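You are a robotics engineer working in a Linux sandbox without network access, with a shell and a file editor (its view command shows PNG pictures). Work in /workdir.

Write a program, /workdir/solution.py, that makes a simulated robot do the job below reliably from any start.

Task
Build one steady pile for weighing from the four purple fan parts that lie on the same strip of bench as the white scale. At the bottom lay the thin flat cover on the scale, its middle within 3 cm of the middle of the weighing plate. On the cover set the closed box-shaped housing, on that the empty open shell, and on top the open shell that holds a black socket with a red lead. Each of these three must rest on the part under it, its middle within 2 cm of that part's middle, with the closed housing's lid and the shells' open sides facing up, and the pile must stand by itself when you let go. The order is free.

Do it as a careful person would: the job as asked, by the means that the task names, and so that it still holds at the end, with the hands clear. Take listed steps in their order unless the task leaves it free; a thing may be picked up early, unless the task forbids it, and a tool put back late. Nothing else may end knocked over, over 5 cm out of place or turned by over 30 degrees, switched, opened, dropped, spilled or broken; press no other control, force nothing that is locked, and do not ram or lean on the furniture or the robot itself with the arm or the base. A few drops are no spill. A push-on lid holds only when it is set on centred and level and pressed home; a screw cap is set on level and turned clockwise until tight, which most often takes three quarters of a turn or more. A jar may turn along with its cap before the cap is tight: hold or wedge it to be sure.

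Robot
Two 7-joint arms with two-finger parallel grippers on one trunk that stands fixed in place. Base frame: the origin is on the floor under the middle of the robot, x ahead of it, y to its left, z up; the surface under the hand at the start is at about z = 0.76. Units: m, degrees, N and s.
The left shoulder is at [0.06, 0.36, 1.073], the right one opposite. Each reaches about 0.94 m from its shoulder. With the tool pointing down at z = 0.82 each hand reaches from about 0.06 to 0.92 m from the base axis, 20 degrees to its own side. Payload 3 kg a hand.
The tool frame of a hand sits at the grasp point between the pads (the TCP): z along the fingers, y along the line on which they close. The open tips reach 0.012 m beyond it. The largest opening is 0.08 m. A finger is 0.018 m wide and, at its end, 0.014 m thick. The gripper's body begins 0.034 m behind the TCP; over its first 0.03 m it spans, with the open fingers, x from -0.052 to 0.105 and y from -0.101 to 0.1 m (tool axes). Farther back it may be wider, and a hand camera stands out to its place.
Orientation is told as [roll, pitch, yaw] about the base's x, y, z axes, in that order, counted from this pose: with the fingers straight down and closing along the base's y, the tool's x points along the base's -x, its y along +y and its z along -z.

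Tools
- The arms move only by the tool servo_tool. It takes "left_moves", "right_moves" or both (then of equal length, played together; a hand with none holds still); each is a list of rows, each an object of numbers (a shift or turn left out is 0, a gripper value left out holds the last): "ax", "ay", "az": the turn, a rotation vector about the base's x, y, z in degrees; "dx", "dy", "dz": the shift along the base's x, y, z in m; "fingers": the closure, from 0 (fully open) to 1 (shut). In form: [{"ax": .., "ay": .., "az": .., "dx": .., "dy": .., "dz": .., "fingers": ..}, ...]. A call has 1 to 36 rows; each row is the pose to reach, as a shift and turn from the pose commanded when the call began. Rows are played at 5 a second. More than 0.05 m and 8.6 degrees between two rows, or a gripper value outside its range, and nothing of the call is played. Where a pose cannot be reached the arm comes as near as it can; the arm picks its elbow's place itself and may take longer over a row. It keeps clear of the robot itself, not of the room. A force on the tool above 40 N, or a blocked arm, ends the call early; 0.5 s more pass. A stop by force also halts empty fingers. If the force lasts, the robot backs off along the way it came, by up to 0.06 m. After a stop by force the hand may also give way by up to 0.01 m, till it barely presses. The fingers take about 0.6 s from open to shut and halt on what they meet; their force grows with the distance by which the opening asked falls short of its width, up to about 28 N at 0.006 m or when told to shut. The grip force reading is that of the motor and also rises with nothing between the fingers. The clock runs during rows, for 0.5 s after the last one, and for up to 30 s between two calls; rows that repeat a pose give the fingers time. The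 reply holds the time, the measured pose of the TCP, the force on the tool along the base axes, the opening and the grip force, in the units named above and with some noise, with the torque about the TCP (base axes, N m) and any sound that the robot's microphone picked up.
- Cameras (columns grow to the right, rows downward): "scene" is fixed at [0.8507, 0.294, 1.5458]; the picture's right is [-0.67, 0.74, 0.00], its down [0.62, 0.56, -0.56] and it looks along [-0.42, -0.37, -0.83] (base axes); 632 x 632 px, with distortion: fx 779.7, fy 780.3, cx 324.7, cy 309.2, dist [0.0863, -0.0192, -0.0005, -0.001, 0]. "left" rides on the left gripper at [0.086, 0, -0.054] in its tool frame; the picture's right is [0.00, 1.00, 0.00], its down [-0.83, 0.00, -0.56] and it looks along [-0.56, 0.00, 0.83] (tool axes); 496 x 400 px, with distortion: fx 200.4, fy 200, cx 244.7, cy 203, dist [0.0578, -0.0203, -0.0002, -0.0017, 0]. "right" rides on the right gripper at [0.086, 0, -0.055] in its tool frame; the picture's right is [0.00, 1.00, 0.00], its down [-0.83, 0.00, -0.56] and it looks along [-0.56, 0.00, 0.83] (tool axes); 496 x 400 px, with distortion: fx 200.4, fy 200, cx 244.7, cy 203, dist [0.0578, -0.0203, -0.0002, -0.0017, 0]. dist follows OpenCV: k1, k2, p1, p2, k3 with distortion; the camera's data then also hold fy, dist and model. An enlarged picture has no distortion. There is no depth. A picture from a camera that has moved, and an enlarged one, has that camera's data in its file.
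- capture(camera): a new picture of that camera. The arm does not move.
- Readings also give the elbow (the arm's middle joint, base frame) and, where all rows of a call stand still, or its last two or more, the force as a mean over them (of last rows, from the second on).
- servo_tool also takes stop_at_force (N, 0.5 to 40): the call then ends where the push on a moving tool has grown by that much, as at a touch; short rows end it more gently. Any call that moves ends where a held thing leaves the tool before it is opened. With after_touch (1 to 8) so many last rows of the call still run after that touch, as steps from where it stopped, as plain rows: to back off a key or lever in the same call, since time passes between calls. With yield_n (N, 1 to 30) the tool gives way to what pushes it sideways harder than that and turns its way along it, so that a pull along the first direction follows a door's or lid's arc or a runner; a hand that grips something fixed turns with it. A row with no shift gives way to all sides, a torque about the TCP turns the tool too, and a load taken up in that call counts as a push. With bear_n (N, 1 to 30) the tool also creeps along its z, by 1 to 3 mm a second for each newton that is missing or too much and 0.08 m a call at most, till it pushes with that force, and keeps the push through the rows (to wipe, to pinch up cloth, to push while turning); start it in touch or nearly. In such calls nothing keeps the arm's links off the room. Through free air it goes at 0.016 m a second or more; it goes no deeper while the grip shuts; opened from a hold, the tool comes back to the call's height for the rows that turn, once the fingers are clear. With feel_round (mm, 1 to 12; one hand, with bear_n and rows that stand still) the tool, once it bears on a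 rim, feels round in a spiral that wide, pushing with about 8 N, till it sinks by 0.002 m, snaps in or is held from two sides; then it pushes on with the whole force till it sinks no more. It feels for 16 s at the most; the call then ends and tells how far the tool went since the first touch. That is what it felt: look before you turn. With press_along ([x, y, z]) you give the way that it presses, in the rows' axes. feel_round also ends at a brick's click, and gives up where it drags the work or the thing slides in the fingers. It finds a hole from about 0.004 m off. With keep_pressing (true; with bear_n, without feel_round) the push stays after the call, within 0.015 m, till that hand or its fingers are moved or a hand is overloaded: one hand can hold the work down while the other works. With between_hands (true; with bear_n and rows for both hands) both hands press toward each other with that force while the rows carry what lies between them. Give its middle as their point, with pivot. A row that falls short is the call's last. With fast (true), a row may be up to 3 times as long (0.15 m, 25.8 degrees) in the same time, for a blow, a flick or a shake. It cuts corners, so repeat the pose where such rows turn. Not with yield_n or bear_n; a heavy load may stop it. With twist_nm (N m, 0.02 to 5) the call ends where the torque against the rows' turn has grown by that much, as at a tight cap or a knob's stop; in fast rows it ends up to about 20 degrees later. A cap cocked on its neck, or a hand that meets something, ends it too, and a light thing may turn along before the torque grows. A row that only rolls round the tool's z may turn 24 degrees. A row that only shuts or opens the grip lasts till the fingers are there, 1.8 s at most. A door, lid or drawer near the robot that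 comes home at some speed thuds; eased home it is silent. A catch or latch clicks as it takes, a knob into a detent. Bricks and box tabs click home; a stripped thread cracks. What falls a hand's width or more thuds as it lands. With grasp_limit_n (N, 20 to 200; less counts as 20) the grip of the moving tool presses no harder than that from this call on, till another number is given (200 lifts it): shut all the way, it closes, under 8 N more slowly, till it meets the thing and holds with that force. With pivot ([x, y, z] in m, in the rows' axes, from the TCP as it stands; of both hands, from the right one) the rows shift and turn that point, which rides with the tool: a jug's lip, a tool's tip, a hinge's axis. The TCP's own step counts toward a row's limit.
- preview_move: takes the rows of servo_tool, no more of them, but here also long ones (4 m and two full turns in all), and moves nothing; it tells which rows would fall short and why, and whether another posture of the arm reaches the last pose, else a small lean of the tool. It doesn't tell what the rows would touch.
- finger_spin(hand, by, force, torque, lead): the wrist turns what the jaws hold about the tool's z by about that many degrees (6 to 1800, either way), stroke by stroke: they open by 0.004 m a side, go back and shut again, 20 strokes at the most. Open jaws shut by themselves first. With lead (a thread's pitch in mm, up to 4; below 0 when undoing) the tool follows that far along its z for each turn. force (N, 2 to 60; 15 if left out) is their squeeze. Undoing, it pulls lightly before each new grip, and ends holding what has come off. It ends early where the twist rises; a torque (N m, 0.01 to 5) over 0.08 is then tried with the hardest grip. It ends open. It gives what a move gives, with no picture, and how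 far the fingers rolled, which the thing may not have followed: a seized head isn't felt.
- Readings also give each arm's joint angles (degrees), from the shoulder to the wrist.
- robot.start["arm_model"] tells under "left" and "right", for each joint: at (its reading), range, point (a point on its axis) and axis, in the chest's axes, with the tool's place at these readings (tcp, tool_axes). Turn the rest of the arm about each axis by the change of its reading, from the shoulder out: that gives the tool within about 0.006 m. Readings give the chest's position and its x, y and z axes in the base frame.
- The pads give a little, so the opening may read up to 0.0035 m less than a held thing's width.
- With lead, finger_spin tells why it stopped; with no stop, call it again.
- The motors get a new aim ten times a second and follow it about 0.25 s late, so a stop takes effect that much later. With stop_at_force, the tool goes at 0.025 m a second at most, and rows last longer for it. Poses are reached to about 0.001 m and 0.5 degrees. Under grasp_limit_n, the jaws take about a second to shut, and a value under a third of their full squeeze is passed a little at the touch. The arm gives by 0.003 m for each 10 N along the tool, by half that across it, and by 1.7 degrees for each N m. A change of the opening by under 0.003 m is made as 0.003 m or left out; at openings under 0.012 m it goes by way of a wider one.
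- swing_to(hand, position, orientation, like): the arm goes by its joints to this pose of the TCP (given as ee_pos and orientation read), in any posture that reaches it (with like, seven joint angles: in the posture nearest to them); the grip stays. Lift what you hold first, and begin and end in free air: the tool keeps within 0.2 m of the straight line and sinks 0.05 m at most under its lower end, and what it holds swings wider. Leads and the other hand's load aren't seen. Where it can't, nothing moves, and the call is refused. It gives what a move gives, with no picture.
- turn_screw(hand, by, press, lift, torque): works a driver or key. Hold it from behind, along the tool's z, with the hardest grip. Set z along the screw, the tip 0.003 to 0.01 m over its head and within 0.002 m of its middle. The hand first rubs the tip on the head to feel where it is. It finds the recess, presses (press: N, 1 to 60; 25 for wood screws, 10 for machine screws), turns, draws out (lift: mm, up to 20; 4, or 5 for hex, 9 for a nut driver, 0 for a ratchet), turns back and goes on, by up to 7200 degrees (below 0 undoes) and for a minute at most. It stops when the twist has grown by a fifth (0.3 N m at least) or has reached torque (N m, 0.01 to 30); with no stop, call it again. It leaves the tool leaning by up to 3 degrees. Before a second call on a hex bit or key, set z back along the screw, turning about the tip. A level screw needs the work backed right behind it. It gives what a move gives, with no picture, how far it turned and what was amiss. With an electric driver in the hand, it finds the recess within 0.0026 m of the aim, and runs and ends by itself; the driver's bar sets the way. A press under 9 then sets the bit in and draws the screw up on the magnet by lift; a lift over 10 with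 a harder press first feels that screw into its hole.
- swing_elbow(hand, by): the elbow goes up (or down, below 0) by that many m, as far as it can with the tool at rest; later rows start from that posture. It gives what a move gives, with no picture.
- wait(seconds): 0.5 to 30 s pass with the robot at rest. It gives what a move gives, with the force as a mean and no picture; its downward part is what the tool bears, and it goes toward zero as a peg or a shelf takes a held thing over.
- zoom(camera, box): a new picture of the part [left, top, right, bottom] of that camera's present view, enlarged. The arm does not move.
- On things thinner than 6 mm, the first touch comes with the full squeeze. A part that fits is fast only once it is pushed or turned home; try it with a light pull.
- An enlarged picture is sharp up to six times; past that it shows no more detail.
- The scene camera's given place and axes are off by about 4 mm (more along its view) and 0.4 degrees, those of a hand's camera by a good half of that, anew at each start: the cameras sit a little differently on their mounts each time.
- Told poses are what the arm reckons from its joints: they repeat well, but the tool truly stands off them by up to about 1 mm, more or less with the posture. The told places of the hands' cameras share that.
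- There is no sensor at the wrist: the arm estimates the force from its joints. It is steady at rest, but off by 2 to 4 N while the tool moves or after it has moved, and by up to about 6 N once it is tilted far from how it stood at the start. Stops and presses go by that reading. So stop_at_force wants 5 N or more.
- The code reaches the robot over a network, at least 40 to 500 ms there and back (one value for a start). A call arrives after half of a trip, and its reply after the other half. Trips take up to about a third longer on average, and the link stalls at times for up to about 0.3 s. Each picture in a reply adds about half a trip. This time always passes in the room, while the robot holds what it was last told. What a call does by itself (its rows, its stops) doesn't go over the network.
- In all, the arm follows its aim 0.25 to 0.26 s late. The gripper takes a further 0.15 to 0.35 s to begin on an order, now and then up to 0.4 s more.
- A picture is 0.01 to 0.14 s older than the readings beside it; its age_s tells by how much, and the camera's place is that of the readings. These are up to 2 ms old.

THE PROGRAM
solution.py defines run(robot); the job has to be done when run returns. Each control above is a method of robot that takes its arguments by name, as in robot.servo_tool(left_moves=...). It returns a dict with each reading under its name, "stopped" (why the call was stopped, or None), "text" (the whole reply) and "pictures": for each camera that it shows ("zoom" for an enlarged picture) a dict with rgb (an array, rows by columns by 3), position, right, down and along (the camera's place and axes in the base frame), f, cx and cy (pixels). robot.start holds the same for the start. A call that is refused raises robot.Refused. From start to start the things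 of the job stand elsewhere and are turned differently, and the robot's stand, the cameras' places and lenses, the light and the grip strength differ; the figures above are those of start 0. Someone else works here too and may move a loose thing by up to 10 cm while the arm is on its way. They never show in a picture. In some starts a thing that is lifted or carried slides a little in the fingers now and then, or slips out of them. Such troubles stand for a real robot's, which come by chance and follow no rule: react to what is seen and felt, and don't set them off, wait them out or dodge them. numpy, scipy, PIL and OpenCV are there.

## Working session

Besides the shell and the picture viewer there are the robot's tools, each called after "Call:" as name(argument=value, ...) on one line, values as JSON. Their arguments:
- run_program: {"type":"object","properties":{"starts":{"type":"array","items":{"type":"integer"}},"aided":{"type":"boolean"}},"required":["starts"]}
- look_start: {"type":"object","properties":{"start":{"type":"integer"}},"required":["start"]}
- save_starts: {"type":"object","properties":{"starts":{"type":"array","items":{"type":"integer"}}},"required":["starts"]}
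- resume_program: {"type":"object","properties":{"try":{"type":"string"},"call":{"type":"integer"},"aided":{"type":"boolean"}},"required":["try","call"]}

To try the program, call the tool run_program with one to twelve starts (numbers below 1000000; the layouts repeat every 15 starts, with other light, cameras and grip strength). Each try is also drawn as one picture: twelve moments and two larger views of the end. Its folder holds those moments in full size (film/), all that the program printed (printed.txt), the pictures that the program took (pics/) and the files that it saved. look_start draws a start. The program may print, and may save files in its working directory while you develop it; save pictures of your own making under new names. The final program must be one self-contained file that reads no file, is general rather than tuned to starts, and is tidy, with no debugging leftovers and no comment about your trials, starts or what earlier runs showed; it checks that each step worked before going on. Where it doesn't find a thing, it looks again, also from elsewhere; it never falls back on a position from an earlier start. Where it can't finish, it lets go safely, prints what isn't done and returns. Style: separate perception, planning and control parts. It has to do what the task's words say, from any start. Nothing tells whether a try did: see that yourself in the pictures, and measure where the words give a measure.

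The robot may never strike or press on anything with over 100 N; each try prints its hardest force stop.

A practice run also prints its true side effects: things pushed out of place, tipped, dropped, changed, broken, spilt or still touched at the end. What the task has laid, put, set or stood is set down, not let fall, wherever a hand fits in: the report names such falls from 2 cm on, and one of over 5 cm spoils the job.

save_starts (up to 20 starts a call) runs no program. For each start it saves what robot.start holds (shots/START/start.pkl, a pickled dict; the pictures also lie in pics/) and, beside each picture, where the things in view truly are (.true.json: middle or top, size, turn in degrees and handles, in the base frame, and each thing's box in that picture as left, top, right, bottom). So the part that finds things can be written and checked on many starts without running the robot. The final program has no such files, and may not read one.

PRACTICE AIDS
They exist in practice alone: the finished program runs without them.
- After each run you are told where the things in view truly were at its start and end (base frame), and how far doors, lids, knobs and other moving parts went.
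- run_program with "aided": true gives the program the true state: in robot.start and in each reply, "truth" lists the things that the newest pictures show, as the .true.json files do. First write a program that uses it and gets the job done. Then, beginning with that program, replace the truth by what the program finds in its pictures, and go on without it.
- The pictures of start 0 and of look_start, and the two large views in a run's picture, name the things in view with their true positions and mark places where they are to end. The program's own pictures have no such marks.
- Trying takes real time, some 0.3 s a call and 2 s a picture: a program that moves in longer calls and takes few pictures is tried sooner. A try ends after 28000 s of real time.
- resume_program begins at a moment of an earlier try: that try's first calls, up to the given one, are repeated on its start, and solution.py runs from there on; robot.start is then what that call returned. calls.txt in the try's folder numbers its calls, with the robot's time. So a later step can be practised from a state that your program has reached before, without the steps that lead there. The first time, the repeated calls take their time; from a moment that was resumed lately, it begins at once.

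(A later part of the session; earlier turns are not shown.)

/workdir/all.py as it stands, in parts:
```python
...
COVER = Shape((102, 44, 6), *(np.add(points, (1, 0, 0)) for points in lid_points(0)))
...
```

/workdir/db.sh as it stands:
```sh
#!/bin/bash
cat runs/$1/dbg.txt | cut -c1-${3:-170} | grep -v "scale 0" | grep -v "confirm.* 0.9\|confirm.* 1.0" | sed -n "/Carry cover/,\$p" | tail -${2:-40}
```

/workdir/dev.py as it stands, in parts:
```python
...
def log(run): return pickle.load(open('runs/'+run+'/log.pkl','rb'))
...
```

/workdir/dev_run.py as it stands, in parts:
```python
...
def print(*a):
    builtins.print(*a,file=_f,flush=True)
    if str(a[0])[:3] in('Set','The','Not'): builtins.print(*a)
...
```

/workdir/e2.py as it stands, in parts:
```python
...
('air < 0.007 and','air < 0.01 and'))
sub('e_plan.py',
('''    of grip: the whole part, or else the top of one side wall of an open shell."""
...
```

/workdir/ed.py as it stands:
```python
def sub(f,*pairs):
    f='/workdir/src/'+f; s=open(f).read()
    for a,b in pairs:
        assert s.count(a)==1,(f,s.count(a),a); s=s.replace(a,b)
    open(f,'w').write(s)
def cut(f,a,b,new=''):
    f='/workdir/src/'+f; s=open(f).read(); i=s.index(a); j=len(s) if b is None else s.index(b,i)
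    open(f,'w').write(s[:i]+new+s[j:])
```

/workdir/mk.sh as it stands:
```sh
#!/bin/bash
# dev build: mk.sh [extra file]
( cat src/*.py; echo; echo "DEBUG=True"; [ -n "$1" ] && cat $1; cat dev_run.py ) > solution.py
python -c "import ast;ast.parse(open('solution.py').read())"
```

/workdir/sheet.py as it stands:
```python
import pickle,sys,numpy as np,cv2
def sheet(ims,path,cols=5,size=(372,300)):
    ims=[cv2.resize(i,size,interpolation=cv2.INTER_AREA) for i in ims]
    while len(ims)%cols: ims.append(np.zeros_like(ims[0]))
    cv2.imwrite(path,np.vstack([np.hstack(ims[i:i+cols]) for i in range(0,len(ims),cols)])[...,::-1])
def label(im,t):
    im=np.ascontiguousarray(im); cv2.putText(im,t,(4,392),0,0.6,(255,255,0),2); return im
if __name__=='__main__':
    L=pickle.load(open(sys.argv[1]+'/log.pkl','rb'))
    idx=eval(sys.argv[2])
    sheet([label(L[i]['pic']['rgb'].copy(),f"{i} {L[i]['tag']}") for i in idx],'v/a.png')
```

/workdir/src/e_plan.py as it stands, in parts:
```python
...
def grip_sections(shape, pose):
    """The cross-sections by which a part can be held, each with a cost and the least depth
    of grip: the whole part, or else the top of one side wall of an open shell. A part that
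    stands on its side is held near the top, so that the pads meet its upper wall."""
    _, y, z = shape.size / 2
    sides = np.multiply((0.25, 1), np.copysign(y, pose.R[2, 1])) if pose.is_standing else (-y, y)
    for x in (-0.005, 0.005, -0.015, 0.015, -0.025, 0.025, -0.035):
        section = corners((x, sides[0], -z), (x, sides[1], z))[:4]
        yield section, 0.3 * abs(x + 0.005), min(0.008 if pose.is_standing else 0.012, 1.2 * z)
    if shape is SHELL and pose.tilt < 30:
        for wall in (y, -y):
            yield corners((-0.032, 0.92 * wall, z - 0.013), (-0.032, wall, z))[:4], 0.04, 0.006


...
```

Call:
run_program(starts=[100,101,102,103,104,105,106,107])

```text
start 100: the program ran to its end; ended at 244 s after 104 calls; force stops 0; side effects: none; picture: runs/021_start100/film.png
truly, at the start (base frame, m): fan cover middle [0.52, 0.121, 0.763], turned 90.0 degrees; kitchen scale pan top [0.612, -0.05, 0.778], turned 90.0 degrees; closed fan shell middle [0.685, -0.22, 0.774], turned 90.0 degrees; fan shell middle [0.685, 0.12, 0.774], turned 90.0 degrees; fan cover middle [0.685, -0.222, 0.79], turned 90.0 degrees; wired fan shell middle [0.585, -0.31, 0.774], turned 90.0 degrees; socket lead middle [0.586, -0.312, 0.779], turned to -80.0 degrees (shut 0.0, open 105.0); charging socket middle [0.585, -0.287, 0.766], turned 90.0 degrees; small button middle [0.599, -0.291, 0.764], turned 90.0 degrees; marker pen middle [0.665, -0.47, 0.769], turned 90.0 degrees; kitchen scale tare button middle [0.716, 0.005, 0.779], slid to -0.0 (shut 0.0, open 0.002); kitchen scale middle [0.63, -0.05, 0.769], turned 90.0 degrees; belt speed dial middle [0.614, 0.415, 0.827], turned to 0.0 degrees (shut -60.0, open 60.0); belt direction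 switch middle [0.684, 0.412, 0.827], turned to 0.0 degrees (shut 0.0, open 60.0); belt mains switch middle [0.684, 0.478, 0.827], turned to 60.0 degrees (shut 0.0, open 60.0); belt stop button middle [0.618, 0.525, 0.825], slid to -0.0 (shut 0.0, open 0.004)
truly, at the end (base frame, m): fan cover middle [0.617, -0.05, 0.781], turned -180.0 degrees; kitchen scale pan top [0.612, -0.05, 0.778], turned 90.0 degrees; closed fan shell middle [0.617, -0.052, 0.798], turned -179.0 degrees; fan shell middle [0.615, -0.052, 0.831], turned -180.0 degrees; fan cover middle [0.618, -0.052, 0.814], turned -179.0 degrees; wired fan shell middle [0.616, -0.054, 0.858], turned 90.0 degrees; charging socket middle [0.616, -0.03, 0.85], turned 90.0 degrees; socket lead middle [0.617, -0.056, 0.863], turned to -80.1 degrees (shut 0.0, open 105.0); small button middle [0.63, -0.034, 0.848], turned 90.0 degrees; kitchen scale tare button middle [0.716, 0.005, 0.779], slid to -0.0 (shut 0.0, open 0.002); kitchen scale middle [0.63, -0.05, 0.769], turned 90.0 degrees; belt speed dial middle [0.614, 0.415, 0.827], turned to 0.0 degrees (shut -60.0, open 60.0); marker pen middle [0.665, -0.47, 0.769], turned 90.0 degrees; belt direction switch middle [0.684, 0.412, 0.827], turned to 0.0 degrees (shut 0.0, open 60.0); belt mains switch middle [0.684, 0.478, 0.827], turned to 60.0 degrees (shut 0.0, open 60.0); belt stop button middle [0.618, 0.525, 0.825], slid to -0.0 (shut 0.0, open 0.004)
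truly, parts that move: socket lead turns from 0 (shut) to 105 (open) degrees: -80 at the start, -80.1 to -80 on the way, -80.1 at the end; kitchen scale tare button slides from 0 (shut) to 2 (open) mm: -0 at the start, -0 to -0 on the way, -0 at the end; belt speed dial turns from -60 (shut) to 60 (open) degrees: 0 at the start, 0 to 0 on the way, 0 at the end; belt direction switch turns from 0 (shut) to 60 (open) degrees: 0 at the start, 0 to 0 on the way, 0 at the end; belt mains switch turns from 0 (shut) to 60 (open) degrees: 60 at the start, 60 to 60 on the way, 60 at the end; belt stop button slides from 0 (shut) to 4 (open) mm: -0 at the start, -0 to -0 on the way, -0 at the end; belt start button slides from 0 (shut) to 4 (open) mm: -0 at the start, -0 to -0 on the way, -0 at the end
The pile stands on the scale.

start 101: the program ran to its end; ended at 261 s after 102 calls; force stops 0; side effects: none; picture: runs/021_start101/film.png
truly, at the start (base frame, m): fan cover middle [0.524, 0.1, 0.763], turned 90.0 degrees; kitchen scale pan top [0.562, -0.05, 0.778], turned 90.0 degrees; closed fan shell middle [0.635, -0.22, 0.774], turned 90.0 degrees; fan shell middle [0.635, 0.12, 0.774], turned 90.0 degrees; fan cover middle [0.635, -0.222, 0.79], turned 90.0 degrees; wired fan shell middle [0.535, -0.31, 0.774], turned 90.0 degrees; socket lead middle [0.536, -0.312, 0.779], turned to -80.0 degrees (shut 0.0, open 105.0); charging socket middle [0.535, -0.287, 0.766], turned 90.0 degrees; small button middle [0.549, -0.291, 0.764], turned 90.0 degrees; belt speed dial middle [0.564, 0.415, 0.827], turned to 0.0 degrees (shut -60.0, open 60.0); belt direction switch middle [0.634, 0.412, 0.827], turned to 0.0 degrees (shut 0.0, open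 60.0); kitchen scale middle [0.58, -0.05, 0.769], turned 90.0 degrees; kitchen scale tare button middle [0.666, 0.005, 0.779], slid to -0.0 (shut 0.0, open 0.002); belt mains switch middle [0.634, 0.478, 0.827], turned to 60.0 degrees (shut 0.0, open 60.0); marker pen middle [0.615, -0.47, 0.769], turned 90.0 degrees; belt stop button middle [0.568, 0.525, 0.825], slid to -0.0 (shut 0.0, open 0.004)
truly, at the end (base frame, m): fan cover middle [0.564, -0.051, 0.781], turned 179.0 degrees; kitchen scale pan top [0.562, -0.05, 0.778], turned 90.0 degrees; closed fan shell middle [0.564, -0.052, 0.798], turned 179.0 degrees; fan shell middle [0.563, -0.054, 0.831], turned 179.0 degrees; fan cover middle [0.565, -0.052, 0.814], turned 179.0 degrees; wired fan shell middle [0.563, -0.056, 0.858], turned 90.0 degrees; charging socket middle [0.563, -0.033, 0.85], turned 90.0 degrees; socket lead middle [0.564, -0.059, 0.863], turned to -80.1 degrees (shut 0.0, open 105.0); small button middle [0.577, -0.037, 0.848], turned 90.0 degrees; kitchen scale tare button middle [0.666, 0.005, 0.779], slid to -0.0 (shut 0.0, open 0.002); kitchen scale middle [0.58, -0.05, 0.769], turned 90.0 degrees; belt speed dial middle [0.564, 0.415, 0.827], turned to 0.0 degrees (shut -60.0, open 60.0); marker pen middle [0.615, -0.47, 0.769], turned 90.0 degrees; belt direction switch middle [0.634, 0.412, 0.827], turned to 0.0 degrees (shut 0.0, open 60.0); belt mains switch middle [0.634, 0.478, 0.827], turned to 60.0 degrees (shut 0.0, open 60.0); belt stop button middle [0.568, 0.525, 0.825], slid to -0.0 (shut 0.0, open 0.004)
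truly, parts that move: socket lead turns from 0 (shut) to 105 (open) degrees: -80 at the start, -80.1 to -80 on the way, -80.1 at the end; belt speed dial turns from -60 (shut) to 60 (open) degrees: 0 at the start, 0 to 0 on the way, 0 at the end; belt direction switch turns from 0 (shut) to 60 (open) degrees: 0 at the start, 0 to 0 on the way, 0 at the end; kitchen scale tare button slides from 0 (shut) to 2 (open) mm: -0 at the start, -0 to -0 on the way, -0 at the end; belt mains switch turns from 0 (shut) to 60 (open) degrees: 60 at the start, 60 to 60 on the way, 60 at the end; belt stop button slides from 0 (shut) to 4 (open) mm: -0 at the start, -0 to -0 on the way, -0 at the end; belt start button slides from 0 (shut) to 4 (open) mm: -0 at the start, -0 to -0 on the way, -0 at the end
The pile stands on the scale.

start 102: the program ran to its end; ended at 235 s after 101 calls; force stops 0; side effects: none; picture: runs/021_start102/film.png
truly, at the start (base frame, m): fan cover middle [0.653, 0.283, 0.763], turned 90.0 degrees; kitchen scale pan top [0.662, 0.0, 0.778], turned 90.0 degrees; closed fan shell middle [0.735, -0.17, 0.774], turned 90.0 degrees; fan shell middle [0.735, 0.17, 0.774], turned 90.0 degrees; fan cover middle [0.735, -0.172, 0.79], turned 90.0 degrees; wired fan shell middle [0.635, -0.26, 0.774], turned 90.0 degrees; belt speed dial middle [0.664, 0.465, 0.827], turned to 0.0 degrees (shut -60.0, open 60.0); socket lead middle [0.636, -0.262, 0.779], turned to -80.0 degrees (shut 0.0, open 105.0); charging socket middle [0.635, -0.237, 0.766], turned 90.0 degrees; small button middle [0.649, -0.241, 0.764], turned 90.0 degrees; belt direction switch middle [0.734, 0.462, 0.827], turned to 0.0 degrees (shut 0.0, open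 60.0); kitchen scale middle [0.68, 0.0, 0.769], turned 90.0 degrees; kitchen scale tare button middle [0.766, 0.055, 0.779], slid to -0.0 (shut 0.0, open 0.002); belt mains switch middle [0.734, 0.528, 0.827], turned to 60.0 degrees (shut 0.0, open 60.0); belt stop button middle [0.668, 0.575, 0.825], slid to -0.0 (shut 0.0, open 0.004); marker pen middle [0.715, -0.42, 0.769], turned 90.0 degrees
truly, at the end (base frame, m): fan cover middle [0.663, -0.002, 0.781], turned 0.0 degrees; kitchen scale pan top [0.662, 0.0, 0.778], turned 90.0 degrees; closed fan shell middle [0.662, -0.002, 0.798], turned -180.0 degrees; fan shell middle [0.662, -0.004, 0.831], turned 180.0 degrees; fan cover middle [0.663, -0.002, 0.814], turned -180.0 degrees; wired fan shell middle [0.662, -0.004, 0.858], turned 90.0 degrees; charging socket middle [0.662, 0.02, 0.85], turned 90.0 degrees; socket lead middle [0.662, -0.006, 0.863], turned to -80.1 degrees (shut 0.0, open 105.0); small button middle [0.675, 0.016, 0.848], turned 90.0 degrees; kitchen scale tare button middle [0.766, 0.055, 0.779], slid to -0.0 (shut 0.0, open 0.002); kitchen scale middle [0.68, 0.0, 0.769], turned 90.0 degrees; belt speed dial middle [0.664, 0.465, 0.827], turned to 0.0 degrees (shut -60.0, open 60.0); marker pen middle [0.715, -0.42, 0.769], turned 90.0 degrees; belt direction switch middle [0.734, 0.462, 0.827], turned to 0.0 degrees (shut 0.0, open 60.0); belt mains switch middle [0.734, 0.528, 0.827], turned to 60.0 degrees (shut 0.0, open 60.0)
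truly, parts that move: belt speed dial turns from -60 (shut) to 60 (open) degrees: 0 at the start, 0 to 0 on the way, 0 at the end; socket lead turns from 0 (shut) to 105 (open) degrees: -80 at the start, -80.1 to -80 on the way, -80.1 at the end; belt direction switch turns from 0 (shut) to 60 (open) degrees: 0 at the start, 0 to 0 on the way, 0 at the end; kitchen scale tare button slides from 0 (shut) to 2 (open) mm: -0 at the start, -0 to -0 on the way, -0 at the end; belt mains switch turns from 0 (shut) to 60 (open) degrees: 60 at the start, 60 to 60 on the way, 60 at the end; belt stop button slides from 0 (shut) to 4 (open) mm: -0 at the start, -0 to -0 on the way, -0 at the end
The pile stands on the scale.

start 103: the program ran to its end; ended at 355 s after 152 calls; force stops 0; side effects: none; picture: runs/021_start103/film.png
truly, at the start (base frame, m): fan cover middle [0.523, 0.113, 0.763], turned 90.0 degrees; kitchen scale pan top [0.612, -0.05, 0.778], turned 90.0 degrees; closed fan shell middle [0.685, -0.22, 0.774], turned 90.0 degrees; fan shell middle [0.685, 0.12, 0.774], turned 90.0 degrees; fan cover middle [0.685, -0.221, 0.79], turned 90.0 degrees; wired fan shell middle [0.585, -0.31, 0.774], turned 90.0 degrees; socket lead middle [0.586, -0.312, 0.779], turned to -80.0 degrees (shut 0.0, open 105.0); belt speed dial middle [0.614, 0.415, 0.827], turned to 0.0 degrees (shut -60.0, open 60.0); charging socket middle [0.585, -0.286, 0.766], turned 90.0 degrees; small button middle [0.599, -0.29, 0.764], turned 90.0 degrees; belt direction switch middle [0.684, 0.412, 0.827], turned to 0.0 degrees (shut 0.0, open 60.0); belt mains switch middle [0.684, 0.478, 0.827], turned to 60.0 degrees (shut 0.0, open 60.0); kitchen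 scale middle [0.63, -0.05, 0.769], turned 90.0 degrees; belt stop button middle [0.618, 0.525, 0.825], slid to -0.0 (shut 0.0, open 0.004); marker pen middle [0.665, -0.47, 0.769], turned 90.0 degrees; belt start button middle [0.618, 0.575, 0.825], slid to -0.0 (shut 0.0, open 0.004)
truly, at the end (base frame, m): fan cover middle [0.616, -0.05, 0.781], turned -179.0 degrees; kitchen scale pan top [0.612, -0.05, 0.778], turned 90.0 degrees; closed fan shell middle [0.616, -0.05, 0.798], turned -180.0 degrees; fan shell middle [0.618, -0.051, 0.831], turned -180.0 degrees; fan cover middle [0.618, -0.05, 0.814], turned -180.0 degrees; wired fan shell middle [0.618, -0.052, 0.858], turned 91.0 degrees; charging socket middle [0.618, -0.028, 0.85], turned 91.0 degrees; socket lead middle [0.619, -0.054, 0.863], turned to -80.1 degrees (shut 0.0, open 105.0); small button middle [0.632, -0.032, 0.848], turned 91.0 degrees; kitchen scale tare button middle [0.716, 0.005, 0.779], slid to -0.0 (shut 0.0, open 0.002); kitchen scale middle [0.63, -0.05, 0.769], turned 90.0 degrees; belt speed dial middle [0.614, 0.415, 0.827], turned to 0.0 degrees (shut -60.0, open 60.0); marker pen middle [0.665, -0.47, 0.769], turned 90.0 degrees; belt direction switch middle [0.684, 0.412, 0.827], turned to 0.0 degrees (shut 0.0, open 60.0); belt mains switch middle [0.684, 0.478, 0.827], turned to 60.0 degrees (shut 0.0, open 60.0)
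truly, parts that move: socket lead turns from 0 (shut) to 105 (open) degrees: -80 at the start, -80.1 to -80 on the way, -80.1 at the end; belt speed dial turns from -60 (shut) to 60 (open) degrees: 0 at the start, 0 to 0 on the way, 0 at the end; belt direction switch turns from 0 (shut) to 60 (open) degrees: 0 at the start, 0 to 0 on the way, 0 at the end; belt mains switch turns from 0 (shut) to 60 (open) degrees: 60 at the start, 60 to 60 on the way, 60 at the end; belt stop button slides from 0 (shut) to 4 (open) mm: -0 at the start, -0 to -0 on the way, -0 at the end; belt start button slides from 0 (shut) to 4 (open) mm: -0 at the start, -0 to -0 on the way, -0 at the end; kitchen scale tare button slides from 0 (shut) to 2 (open) mm: -0 at the start, -0 to -0 on the way, -0 at the end
Setback: the cover slipped out of the fingers
Setback: a move was stopped: stopped in row 7 (left hand): the held thing left the tool; the commanded pose is now the measured one
The pile stands on the scale.

start 104: the program ran to its end; ended at 253 s after 103 calls; force stops 0; side effects: none; picture: runs/021_start104/film.png
truly, at the start (base frame, m): fan cover middle [0.506, 0.18, 0.763], turned 90.0 degrees; kitchen scale pan top [0.562, -0.05, 0.778], turned 90.0 degrees; closed fan shell middle [0.635, -0.22, 0.774], turned 90.0 degrees; fan shell middle [0.635, 0.12, 0.774], turned 90.0 degrees; fan cover middle [0.635, -0.221, 0.79], turned 90.0 degrees; wired fan shell middle [0.535, -0.31, 0.774], turned 90.0 degrees; socket lead middle [0.536, -0.312, 0.779], turned to -80.0 degrees (shut 0.0, open 105.0); charging socket middle [0.535, -0.286, 0.766], turned 90.0 degrees; small button middle [0.549, -0.29, 0.764], turned 90.0 degrees; belt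 speed dial middle [0.564, 0.415, 0.827], turned to 0.0 degrees (shut -60.0, open 60.0); belt direction switch middle [0.634, 0.412, 0.827], turned to 0.0 degrees (shut 0.0, open 60.0); kitchen scale middle [0.58, -0.05, 0.769], turned 90.0 degrees; kitchen scale tare button middle [0.666, 0.005, 0.779], slid to -0.0 (shut 0.0, open 0.002); belt mains switch middle [0.634, 0.478, 0.827], turned to 60.0 degrees (shut 0.0, open 60.0); marker pen middle [0.615, -0.47, 0.769], turned 90.0 degrees; belt stop button middle [0.568, 0.525, 0.825], slid to -0.0 (shut 0.0, open 0.004)
truly, at the end (base frame, m): fan cover middle [0.567, -0.052, 0.781], turned 0.0 degrees; kitchen scale pan top [0.562, -0.05, 0.778], turned 90.0 degrees; closed fan shell middle [0.566, -0.054, 0.798], turned 180.0 degrees; fan shell middle [0.564, -0.055, 0.831], turned 180.0 degrees; fan cover middle [0.567, -0.054, 0.814], turned 180.0 degrees; wired fan shell middle [0.564, -0.057, 0.858], turned 89.0 degrees; socket lead middle [0.564, -0.06, 0.863], turned to -80.1 degrees (shut 0.0, open 105.0); charging socket middle [0.564, -0.034, 0.85], turned 89.0 degrees; small button middle [0.578, -0.038, 0.848], turned 89.0 degrees; kitchen scale tare button middle [0.666, 0.005, 0.779], slid to -0.0 (shut 0.0, open 0.002); kitchen scale middle [0.58, -0.05, 0.769], turned 90.0 degrees; belt speed dial middle [0.564, 0.415, 0.827], turned to 0.0 degrees (shut -60.0, open 60.0); marker pen middle [0.615, -0.47, 0.769], turned 90.0 degrees; belt direction switch middle [0.634, 0.412, 0.827], turned to 0.0 degrees (shut 0.0, open 60.0); belt mains switch middle [0.634, 0.478, 0.827], turned to 60.0 degrees (shut 0.0, open 60.0); belt stop button middle [0.568, 0.525, 0.825], slid to -0.0 (shut 0.0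, open 0.004)
truly, parts that move: socket lead turns from 0 (shut) to 105 (open) degrees: -80 at the start, -80.1 to -80 on the way, -80.1 at the end; belt speed dial turns from -60 (shut) to 60 (open) degrees: 0 at the start, 0 to 0 on the way, 0 at the end; belt direction switch turns from 0 (shut) to 60 (open) degrees: 0 at the start, 0 to 0 on the way, 0 at the end; kitchen scale tare button slides from 0 (shut) to 2 (open) mm: -0 at the start, -0 to -0 on the way, -0 at the end; belt mains switch turns from 0 (shut) to 60 (open) degrees: 60 at the start, 60 to 60 on the way, 60 at the end; belt stop button slides from 0 (shut) to 4 (open) mm: -0 at the start, -0 to -0 on the way, -0 at the end; belt start button slides from 0 (shut) to 4 (open) mm: -0 at the start, -0 to -0 on the way, -0 at the end
The pile stands on the scale.

start 105: the program ran to its end; ended at 272 s after 101 calls; force stops 0; side effects: none; picture: runs/021_start105/film.png
truly, at the start (base frame, m): fan cover middle [0.541, 0.236, 0.763], turned 90.0 degrees; kitchen scale pan top [0.562, 0.0, 0.778], turned 90.0 degrees; closed fan shell middle [0.635, -0.17, 0.774], turned 90.0 degrees; fan shell middle [0.635, 0.17, 0.774], turned 90.0 degrees; fan cover middle [0.635, -0.171, 0.79], turned 90.0 degrees; wired fan shell middle [0.535, -0.26, 0.774], turned 90.0 degrees; belt speed dial middle [0.564, 0.465, 0.827], turned to 0.0 degrees (shut -60.0, open 60.0); belt direction switch middle [0.634, 0.462, 0.827], turned to 0.0 degrees (shut 0.0, open 60.0); socket lead middle [0.536, -0.262, 0.779], turned to -80.0 degrees (shut 0.0, open 105.0); small button middle [0.549, -0.24, 0.764], turned 90.0 degrees; charging socket middle [0.535, -0.236, 0.766],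 turned 90.0 degrees; kitchen scale tare button middle [0.666, 0.055, 0.779], slid to -0.0 (shut 0.0, open 0.002); kitchen scale middle [0.58, 0.0, 0.769], turned 90.0 degrees; belt mains switch middle [0.634, 0.528, 0.827], turned to 60.0 degrees (shut 0.0, open 60.0); marker pen middle [0.615, -0.42, 0.769], turned 90.0 degrees
truly, at the end (base frame, m): fan cover middle [0.568, 0.0, 0.781], turned -1.0 degrees; kitchen scale pan top [0.562, 0.0, 0.778], turned 90.0 degrees; closed fan shell middle [0.568, -0.002, 0.798], turned 180.0 degrees; fan shell middle [0.568, -0.002, 0.831], turned 179.0 degrees; fan cover middle [0.57, -0.002, 0.814], turned 180.0 degrees; wired fan shell middle [0.569, -0.004, 0.858], turned 90.0 degrees; charging socket middle [0.569, 0.02, 0.85], turned 90.0 degrees; socket lead middle [0.57, -0.006, 0.863], turned to -80.1 degrees (shut 0.0, open 105.0); small button middle [0.583, 0.016, 0.848], turned 90.0 degrees; kitchen scale tare button middle [0.666, 0.055, 0.779], slid to -0.0 (shut 0.0, open 0.002); kitchen scale middle [0.58, 0.0, 0.769], turned 90.0 degrees; belt speed dial middle [0.564, 0.465, 0.827], turned to 0.0 degrees (shut -60.0, open 60.0); marker pen middle [0.615, -0.42, 0.769], turned 90.0 degrees; belt direction switch middle [0.634, 0.462, 0.827], turned to 0.0 degrees (shut 0.0, open 60.0); belt mains switch middle [0.634, 0.528, 0.827], turned to 60.0 degrees (shut 0.0, open 60.0)
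truly, parts that move: belt speed dial turns from -60 (shut) to 60 (open) degrees: 0 at the start, 0 to 0 on the way, 0 at the end; belt direction switch turns from 0 (shut) to 60 (open) degrees: 0 at the start, 0 to 0 on the way, 0 at the end; socket lead turns from 0 (shut) to 105 (open) degrees: -80 at the start, -80.1 to -80 on the way, -80.1 at the end; kitchen scale tare button slides from 0 (shut) to 2 (open) mm: -0 at the start, -0 to -0 on the way, -0 at the end; belt mains switch turns from 0 (shut) to 60 (open) degrees: 60 at the start, 60 to 60 on the way, 60 at the end
The pile stands on the scale.

start 106: the program ran to its end; ended at 274 s after 103 calls; force stops 0; side effects: none; picture: runs/021_start106/film.png
truly, at the start (base frame, m): fan cover middle [0.513, 0.145, 0.763], turned 90.0 degrees; kitchen scale pan top [0.612, -0.05, 0.778], turned 90.0 degrees; closed fan shell middle [0.685, -0.22, 0.774], turned 90.0 degrees; fan shell middle [0.685, 0.12, 0.774], turned 90.0 degrees; fan cover middle [0.685, -0.221, 0.79], turned 90.0 degrees; wired fan shell middle [0.585, -0.31, 0.774], turned 90.0 degrees; belt speed dial middle [0.614, 0.415, 0.827], turned to 0.0 degrees (shut -60.0, open 60.0); belt direction switch middle [0.684, 0.412, 0.827], turned to 0.0 degrees (shut 0.0, open 60.0); socket lead middle [0.586, -0.312, 0.779], turned to -80.0 degrees (shut 0.0, open 105.0); belt mains switch middle [0.684, 0.478, 0.827], turned to 60.0 degrees (shut 0.0, open 60.0); charging socket middle [0.585, -0.286, 0.766], turned 90.0 degrees; kitchen scale tare button middle [0.716, 0.005, 0.779], slid to -0.0 (shut 0.0, open 0.002); small button middle [0.599, -0.29, 0.764], turned 90.0 degrees; belt stop button middle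 [0.618, 0.525, 0.825], slid to -0.0 (shut 0.0, open 0.004); kitchen scale middle [0.63, -0.05, 0.769], turned 90.0 degrees; belt start button middle [0.618, 0.575, 0.825], slid to -0.0 (shut 0.0, open 0.004)
truly, at the end (base frame, m): fan cover middle [0.613, -0.05, 0.781], turned 0.0 degrees; kitchen scale pan top [0.612, -0.05, 0.778], turned 90.0 degrees; closed fan shell middle [0.612, -0.051, 0.798], turned 180.0 degrees; fan shell middle [0.612, -0.052, 0.831], turned 180.0 degrees; fan cover middle [0.613, -0.051, 0.814], turned 180.0 degrees; wired fan shell middle [0.611, -0.053, 0.858], turned 90.0 degrees; charging socket middle [0.611, -0.029, 0.85], turned 90.0 degrees; socket lead middle [0.612, -0.055, 0.863], turned to -80.1 degrees (shut 0.0, open 105.0); small button middle [0.625, -0.033, 0.848], turned 90.0 degrees; kitchen scale tare button middle [0.716, 0.005, 0.779], slid to -0.0 (shut 0.0, open 0.002); kitchen scale middle [0.63, -0.05, 0.769], turned 90.0 degrees; belt speed dial middle [0.614, 0.415, 0.827], turned to 0.0 degrees (shut -60.0, open 60.0); marker pen middle [0.665, -0.47, 0.769], turned 90.0 degrees; belt direction switch middle [0.684, 0.412, 0.827], turned to 0.0 degrees (shut 0.0, open 60.0); belt mains switch middle [0.684, 0.478, 0.827], turned to 60.0 degrees (shut 0.0, open 60.0); belt stop button middle [0.618, 0.525, 0.825], slid to -0.0 (shut 0.0, open 0.004)
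truly, parts that move: belt speed dial turns from -60 (shut) to 60 (open) degrees: 0 at the start, 0 to 0 on the way, 0 at the end; belt direction switch turns from 0 (shut) to 60 (open) degrees: 0 at the start, 0 to 0 on the way, 0 at the end; socket lead turns from 0 (shut) to 105 (open) degrees: -80 at the start, -80.1 to -80 on the way, -80.1 at the end; belt mains switch turns from 0 (shut) to 60 (open) degrees: 60 at the start, 60 to 60 on the way, 60 at the end; kitchen scale tare button slides from 0 (shut) to 2 (open) mm: -0 at the start, -0 to -0 on the way, -0 at the end; belt stop button slides from 0 (shut) to 4 (open) mm: -0 at the start, -0 to -0 on the way, -0 at the end; belt start button slides from 0 (shut) to 4 (open) mm: -0 at the start, -0 to -0 on the way, -0 at the end
The pile stands on the scale.

start 107: the program ran to its end; ended at 700 s after 319 calls; force stops 0; side effects: spare cover is still touched; picture: runs/021_start107/film.png
truly, at the start (base frame, m): fan cover middle [0.562, 0.143, 0.763], turned 90.0 degrees; kitchen scale pan top [0.662, -0.05, 0.778], turned 90.0 degrees; closed fan shell middle [0.735, -0.22, 0.774], turned 90.0 degrees; fan shell middle [0.735, 0.12, 0.774], turned 90.0 degrees; fan cover middle [0.735, -0.221, 0.79], turned 90.0 degrees; wired fan shell middle [0.635, -0.31, 0.774], turned 90.0 degrees; belt speed dial middle [0.664, 0.415, 0.827], turned to 0.0 degrees (shut -60.0, open 60.0); socket lead middle [0.636, -0.312, 0.779], turned to -80.0 degrees (shut 0.0, open 105.0); belt direction switch middle [0.734, 0.412, 0.827], turned to 0.0 degrees (shut 0.0, open 60.0); charging socket middle [0.635, -0.286, 0.766], turned 90.0 degrees; small button middle [0.649, -0.29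, 0.764], turned 90.0 degrees; kitchen scale tare button middle [0.766, 0.005, 0.779], slid to -0.0 (shut 0.0, open 0.002); kitchen scale middle [0.68, -0.05, 0.769], turned 90.0 degrees; belt mains switch middle [0.734, 0.478, 0.827], turned to 60.0 degrees (shut 0.0, open 60.0); marker pen middle [0.715, -0.47, 0.769], turned 90.0 degrees
truly, at the end (base frame, m): fan cover middle [0.723, -0.018, 0.993], turned 71.0 degrees; kitchen scale pan top [0.662, -0.05, 0.778], turned 90.0 degrees; closed fan shell middle [0.735, -0.22, 0.774], turned 90.0 degrees; fan shell middle [0.735, 0.12, 0.774], turned 90.0 degrees; fan cover middle [0.735, -0.221, 0.79], turned 90.0 degrees; wired fan shell middle [0.635, -0.31, 0.774], turned 90.0 degrees; kitchen scale tare button middle [0.766, 0.005, 0.779], slid to -0.0 (shut 0.0, open 0.002); kitchen scale middle [0.68, -0.05, 0.769], turned 90.0 degrees; socket lead middle [0.636, -0.312, 0.779], turned to -80.0 degrees (shut 0.0, open 105.0); charging socket middle [0.635, -0.286, 0.766], turned 90.0 degrees; small button middle [0.649, -0.29, 0.764], turned 90.0 degrees; marker pen middle [0.715, -0.47, 0.769], turned 90.0 degrees; belt direction switch middle [0.734, 0.412, 0.827], turned to 0.0 degrees (shut 0.0, open 60.0); belt speed dial middle [0.664, 0.415, 0.827], turned to 0.0 degrees (shut -60.0, open 60.0)
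truly, parts that move: belt speed dial turns from -60 (shut) to 60 (open) degrees: 0 at the start, 0 to 0 on the way, 0 at the end; socket lead turns from 0 (shut) to 105 (open) degrees: -80 at the start, -80 to -80 on the way, -80 at the end; belt direction switch turns from 0 (shut) to 60 (open) degrees: 0 at the start, 0 to 0 on the way, 0 at the end; kitchen scale tare button slides from 0 (shut) to 2 (open) mm: -0 at the start, -0 to -0 on the way, -0 at the end; belt mains switch turns from 0 (shut) to 60 (open) degrees: 60 at the start, 60 to 60 on the way, 60 at the end; belt stop button slides from 0 (shut) to 4 (open) mm: -0 at the start, -0 to -0 on the way, -0 at the end; belt start button slides from 0 (shut) to 4 (open) mm: -0 at the start, -0 to -0 on the way, -0 at the end
Setback: the cover slipped out of the fingers
Setback: the grip on the cover failed
Setback: could not find the cover
Setback: could not find the cover
Setback: could not find the cover
Setback: could not find the cover
Setback: could not find the cover
Setback: could not find the cover
Not done: laying the cover, laying the housing, laying the empty shell, laying the wired shell
```

```bash
cd /workdir; ./db.sh 021_start107 60 | head -40; sed -n 28,75p runs/021_start107/moves.txt | grep " l " | cut -c1-200
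```

```text
107 Carry cover [0.562 0.142 0.763] 0 90 90.0 [0.562 0.137 0.772] 0.064 -> [ 0.662 -0.047  0.781]
   grip at [0.562 0.137 0.773] [-5.43   0.123  9.881]
Setback: the cover slipped out of the fingers
   identify [('cover', 31.3, 23, 43), ('cover', 31.3, 158, 44), ('cover', 20.3, 158, -137), ('cover', 19.8, 23, -137)]
   found cover [0.603 0.068 0.772] [-0.349  2.718  0.981]
147 Carry cover [0.603 0.068 0.772] 23 43 43.0 [0.622 0.085 0.773] 0.063 -> [ 0.664 -0.05   0.781]
   grip at [0.622 0.086 0.773] [24.941  0.012  0.858]
Setback: the grip on the cover failed
   found None None [-0.349  2.718  0.981]
   found None None [-0.349  2.718  0.981]
   found None None [-0.349  2.718  0.981]
   found None None [-0.349  2.718  0.981]
   found None None [-0.349  2.718  0.981]
Setback: could not find the cover
   found None None [-0.349  2.718  0.981]
   found None None [-0.349  2.718  0.981]
   found None None [-0.349  2.718  0.981]
   found None None [-0.349  2.718  0.981]
   found None None [-0.349  2.718  0.981]
Setback: could not find the cover
   found None None [-0.349  2.718  0.981]
   found None None [-0.349  2.718  0.981]
   found None None [-0.349  2.718  0.981]
   found None None [-0.349  2.718  0.981]
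   found None None [-0.349  2.718  0.981]
Setback: could not find the cover
   found None None [-0.349  2.718  0.981]
   found None None [-0.349  2.718  0.981]
   found None None [-0.349  2.718  0.981]
   found None None [-0.349  2.718  0.981]
   found None None [-0.349  2.718  0.981]
Setback: could not find the cover
   found None None [-0.349  2.718  0.981]
   found None None [-0.349  2.718  0.981]
   found None None [-0.349  2.718  0.981]
   found None None [-0.349  2.718  0.981]
   found None None [-0.349  2.718  0.981]
Setback: could not find the cover
   found None None [-0.349  2.718  0.981]
   found None None [-0.349  2.718  0.981]
107.4 l 13 [0.553, 0.0823, 0.9228] [1.2, 2.4, 0.9] 0.08 0.1 [ 27  14   3 123  -1  42 116] 
111.6 l 2 [0.5529, 0.0824, 0.9229] [1.2, 2.5, 1.0] 0.064 0.1 [ 27  14   3 123  -1  42 116] 
112.7 l 3 [0.5614, 0.1375, 0.9202] [0.7, 0.1, 1.3] 0.064 0.2 [ 24  12   0 127   0  41 114] 
114.3 l 5 [0.5619, 0.1372, 0.8303] [0.4, 0.5, 0.4] 0.064 0.0 [ 26  23  -2 127   1  30 114] 
117.9 l 15 [0.562, 0.1377, 0.7902] [1.0, 0.5, 1.6] 0.064 0.0 [ 35  29 -10 126  11  26 107] 
119.1 l 2 [0.5615, 0.1368, 0.7903] [0.7, 1.2, 0.7] 0.064 0.0 [ 35  29 -10 126  11  26 106] 
121.3 l 10 [0.5617, 0.1371, 0.7723] [0.6, 0.1, 0.5] 0.064 0.0 [ 35  32 -10 125  12  24 106] stopped in row 8 (left hand): the force on the tool changed by as much as was asked; the commanded pose now 
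122.3 l 4 [0.5617, 0.1372, 0.7723] [-0.1, -0.3, 0.1] 0.064 0.1 [ 35  32 -10 125  12  24 106] stopped in row 2 (left hand): the force on the tool changed by as much as was asked; the commanded pose now
123.2 l 2 [0.5618, 0.1371, 0.7729] [0.8, 0.5, 0.4] 0.064 0.1 [ 35  32 -10 125  12  24 106] 
125.3 l 2 [0.5619, 0.1371, 0.7728] [0.8, 0.6, 0.4] 0.0422 34.9 [ 35  32 -10 125  12  24 106] 
126.6 l 4 [0.5615, 0.1373, 0.8181] [1.2, 0.9, -1.3] 0.0422 34.6 [ 36  25 -12 127  10  29 107] 
128.5 l 14 [0.6088, 0.0454, 0.8182] [0.8, 1.0, -0.6] 0.0 24.3 [ 32  35  -2 108   2  37  74] stopped in row 7 (left hand): the held thing left the tool; the commanded pose is now the measured one
129.4 l 2 [0.6089, 0.0455, 0.8183] [0.9, 1.0, -0.6] 0.0 25.4 [ 32  35  -2 108   2  37  74] 
130.8 l 2 [0.6089, 0.0455, 0.8183] [1.0, 0.9, -0.5] 0.0301 0.0 [ 32  35  -2 108   2  37  74] 
132.6 l 6 [0.6086, 0.0456, 0.9202] [1.0, 0.5, 0.3] 0.0301 0.1 [ 32  24  -2 108   1  47  74] 
134.7 l 8 [0.632, 0.1225, 0.99] [0.5, 0.4, 0.3] 0.0795 0.1 [ 21  17   2 108   0  55  23] 
140.8 l 14 [0.6075, 0.125, 0.937] [0.0, -0.4, 0.3] 0.0795 0.1 [ 10  18  14 116  -6  46 -68] 
144.3 l 14 [0.5416, 0.0656, 0.9363] [0.6, 1.5, 1.5] 0.0795 0.1 [ 26  13   6 123  -2  44  33] 
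147.4 l 12 [0.5926, 0.0059, 0.9374] [1.2, 2.2, 1.3] 0.0795 0.1 [ 37  24  -4 106   2  50 113] 
151.3 l 2 [0.5926, 0.0059, 0.9376] [1.1, 2.2, 1.4] 0.0626 0.0 [ 37  24  -4 106   2  50 113] 
153.1 l 6 [0.6213, 0.0852, 0.9193] [1.0, 1.4, 1.7] 0.0626 0.2 [ 26  23   0 110   1  46  69] 
154.5 l 4 [0.6207, 0.0857, 0.8472] [0.7, 0.8, -0.2] 0.0626 0.0 [ 26  31   0 111   0  38  70] 
158.0 l 15 [0.6213, 0.0853, 0.8066] [0.9, 0.4, 1.4] 0.0626 0.4 [ 26  36   0 110   0  35  70] 
159.3 l 2 [0.6213, 0.0853, 0.8066] [0.9, 0.5, 1.4] 0.0626 0.1 [ 26  36   0 110   0  35  70] 
162.6 l 15 [0.6222, 0.0854, 0.7725] [0.1, 0.8, 2.4] 0.0626 0.1 [ 26  40   0 108   0  32  69] stopped in row 13 (left hand): the force on the tool changed by as much as was asked; the commanded pose no
163.6 l 4 [0.6222, 0.0853, 0.7724] [0.4, 0.8, 2.2] 0.0626 0.0 [ 26  40   0 108   0  32  69] stopped in row 2 (left hand): the force on the tool changed by as much as was asked; the commanded pose now 
164.5 l 2 [0.6217, 0.0855, 0.7733] [0.3, 2.3, 0.1] 0.0626 0.0 [ 26  40   0 109   0  31  69] 
166.5 l 2 [0.6226, 0.0856, 0.7776] [0.2, 1.9, 8.1] 0.0051 35.2 [ 26  39   0 109   0  32  69] 
167.4 l 2 [0.6227, 0.0855, 0.7777] [0.3, 1.8, 8.1] 0.0051 35.0 [ 26  39   0 109   0  32  69] 
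169.2 l 2 [0.6227, 0.0854, 0.7778] [-0.3, 1.0, 0.1] 0.0301 0.0 [ 26  39   0 109   0  32  69] 
171.2 l 7 [0.6213, 0.0858, 0.9154] [0.7, -0.8, 0.1] 0.0301 0.1 [ 27  24  -1 110   0  46  69] 
173.1 l 7 [0.635, 0.1194, 0.9903] [0.0, 1.8, 0.1] 0.0797 0.0 [ 18  18   5 108  -2  55  24] 
179.3 l 14 [0.6481, 0.1074, 1.0159] [0.0, 1.3, -2.6] 0.0797 0.2 [  9  19  16 102  -7  60 -67] 
182.8 l 14 [0.5839, 0.0465, 1.0157] [1.0, 0.3, -0.7] 0.0797 0.1 [ 22  14   9 109  -2  57  32] 
186.0 l 12 [0.6343, -0.0119, 1.0162] [-0.2, 2.4, 0.7] 0.0797 0.0 [ 33  27   0  90   0  64 113] 
192.6 l 12 [0.6639, 0.2506, 1.0797] [1.3, 1.3, 1.5] 0.0797 0.0 [ 10  11   1 103   0  66  10] 
```

View /workdir/runs/021_start107/film.png

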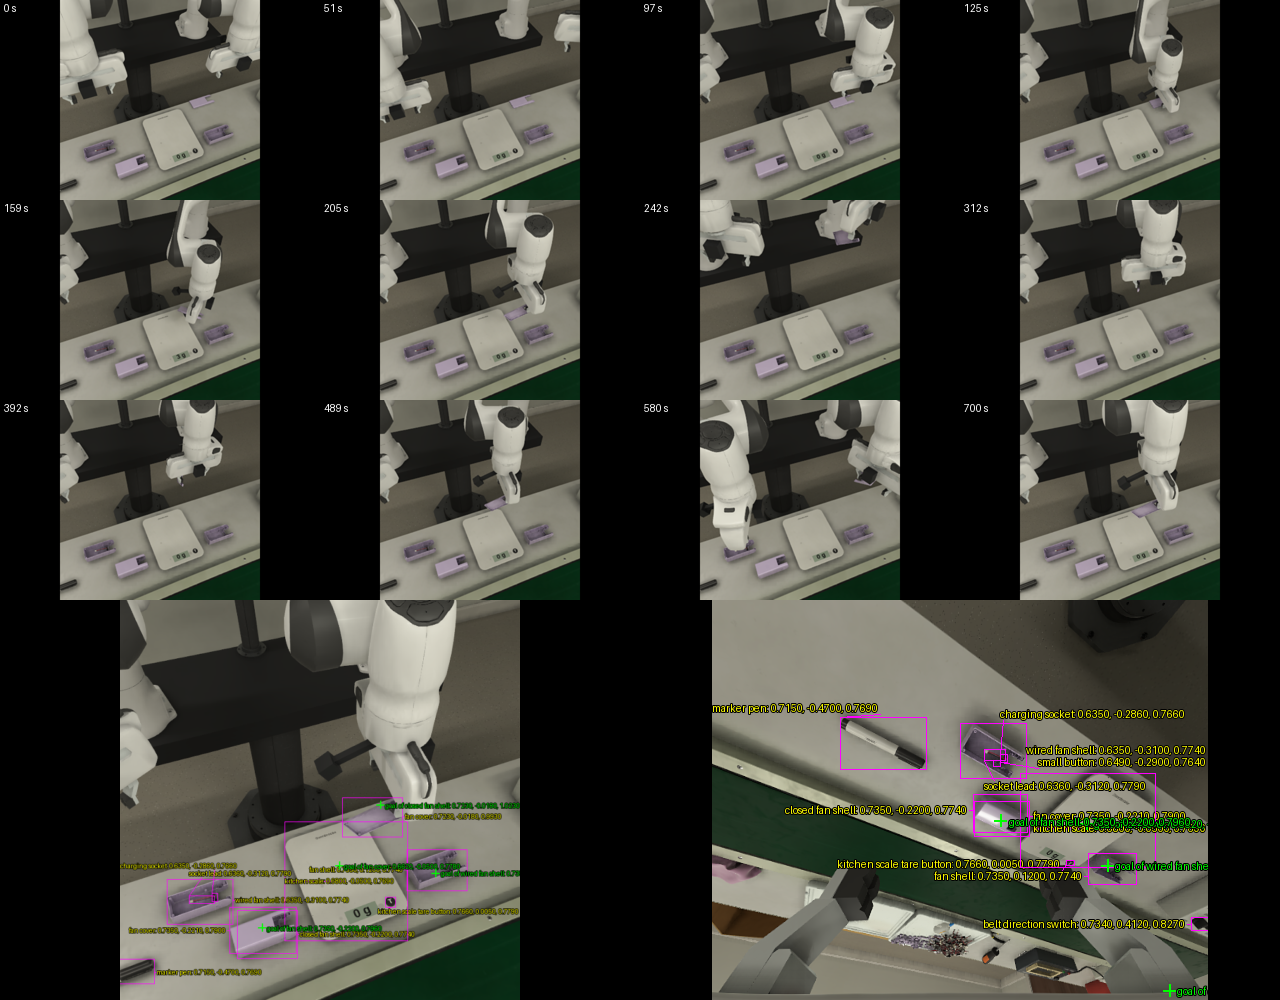

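```bash
cd /workdir; python - <<'E'
from dev import *
L=log('021_start107')
idx=[i for i,e in enumerate(L) if e['hand']=='left' and 128<e['read']['time']<200]
print([(i,L[i]['tag'],L[i]['read']['time']) for i in idx])
ims=[]
for i in idx[:9]:
    e=L[i]; ims.append(e['pic']['rgb'])
sheet(ims,'v/a.png',3,(440,355))
E
```

```text
[(16, 'overview/survey/do_round', 134.7), (18, 'inspect/survey/do_round', 140.8), (19, 'inspect/survey/do_round', 144.3), (20, 'inspect/survey/do_round', 147.4), (21, 'check/approach/pick', 158.0), (22, 'check/pick/carry', 164.5), (23, 'overview/survey/do_round', 173.1), (25, 'inspect/survey/do_round', 179.3), (26, 'inspect/survey/do_round', 182.8), (27, 'inspect/survey/do_round', 186.0), (28, 'overview/survey/do_round', 192.6), (30, 'inspect/survey/do_round', 197.9)]
```

View /workdir/v/a.png

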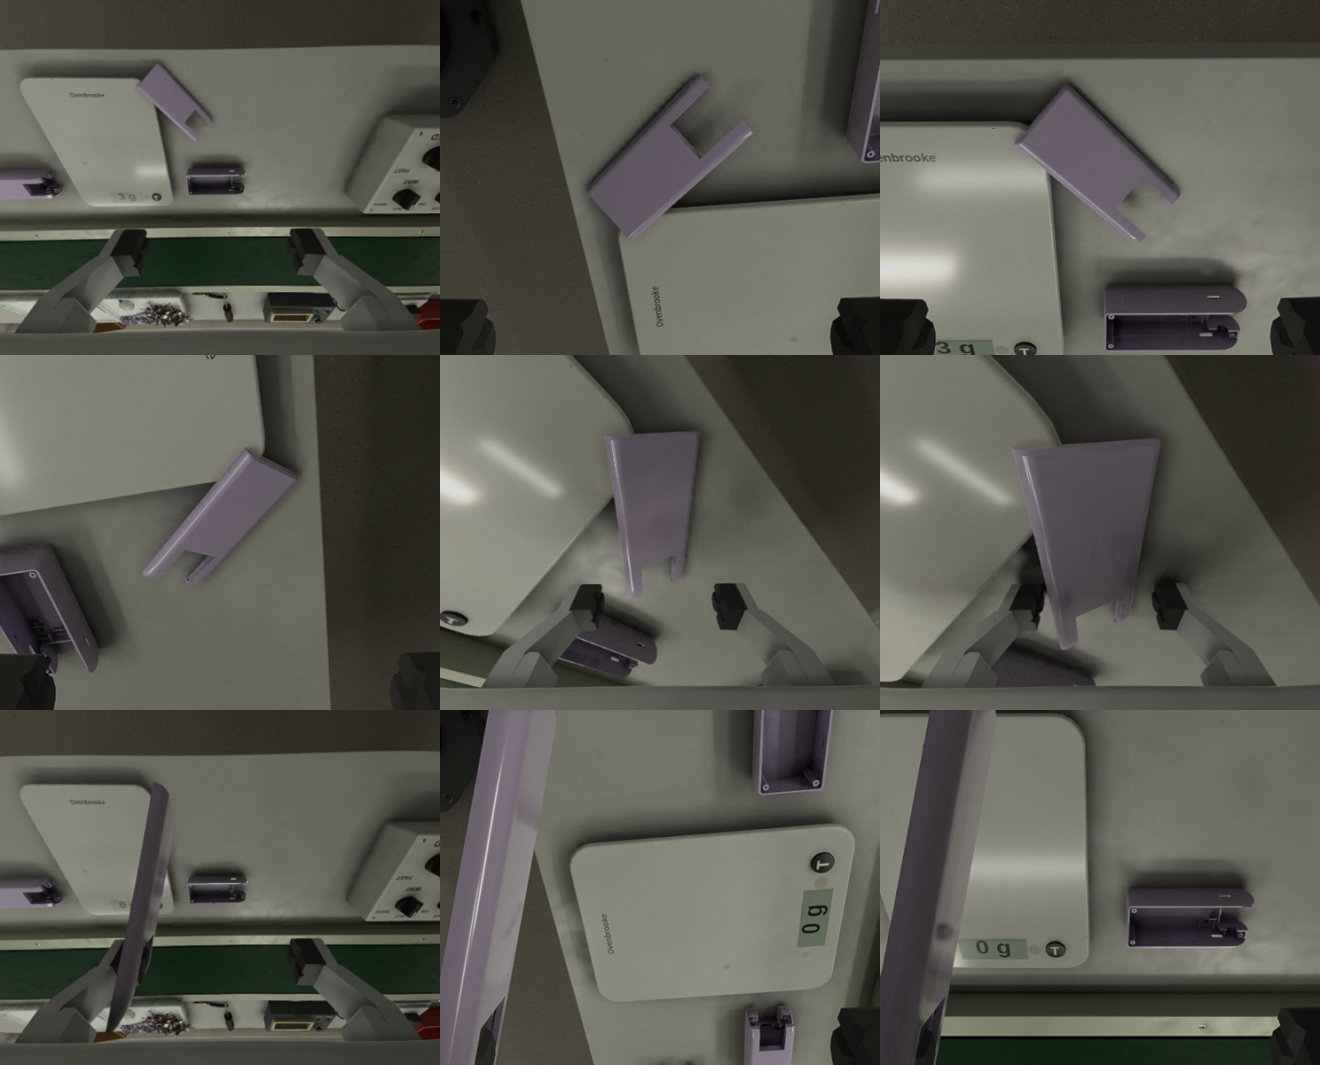

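```bash
cd /workdir; python - <<'E'
from ed import *
sub('e_plan.py',('''    stands on its side is held near the top, so that the pads meet its upper wall."""
''','''    stands on its side is held near the top, so that the pads meet its upper wall. The pads
    keep away from the cover's notch, in which one could be caught."""
'''),('''    for x in (-0.005, 0.005, -0.015, 0.015, -0.025, 0.025, -0.035):
''','''    for x in np.arange(-0.035, 0.01 if shape is COVER else 0.03, 0.01):
'''))
E
./mk.sh
```

```text
(no output)
```

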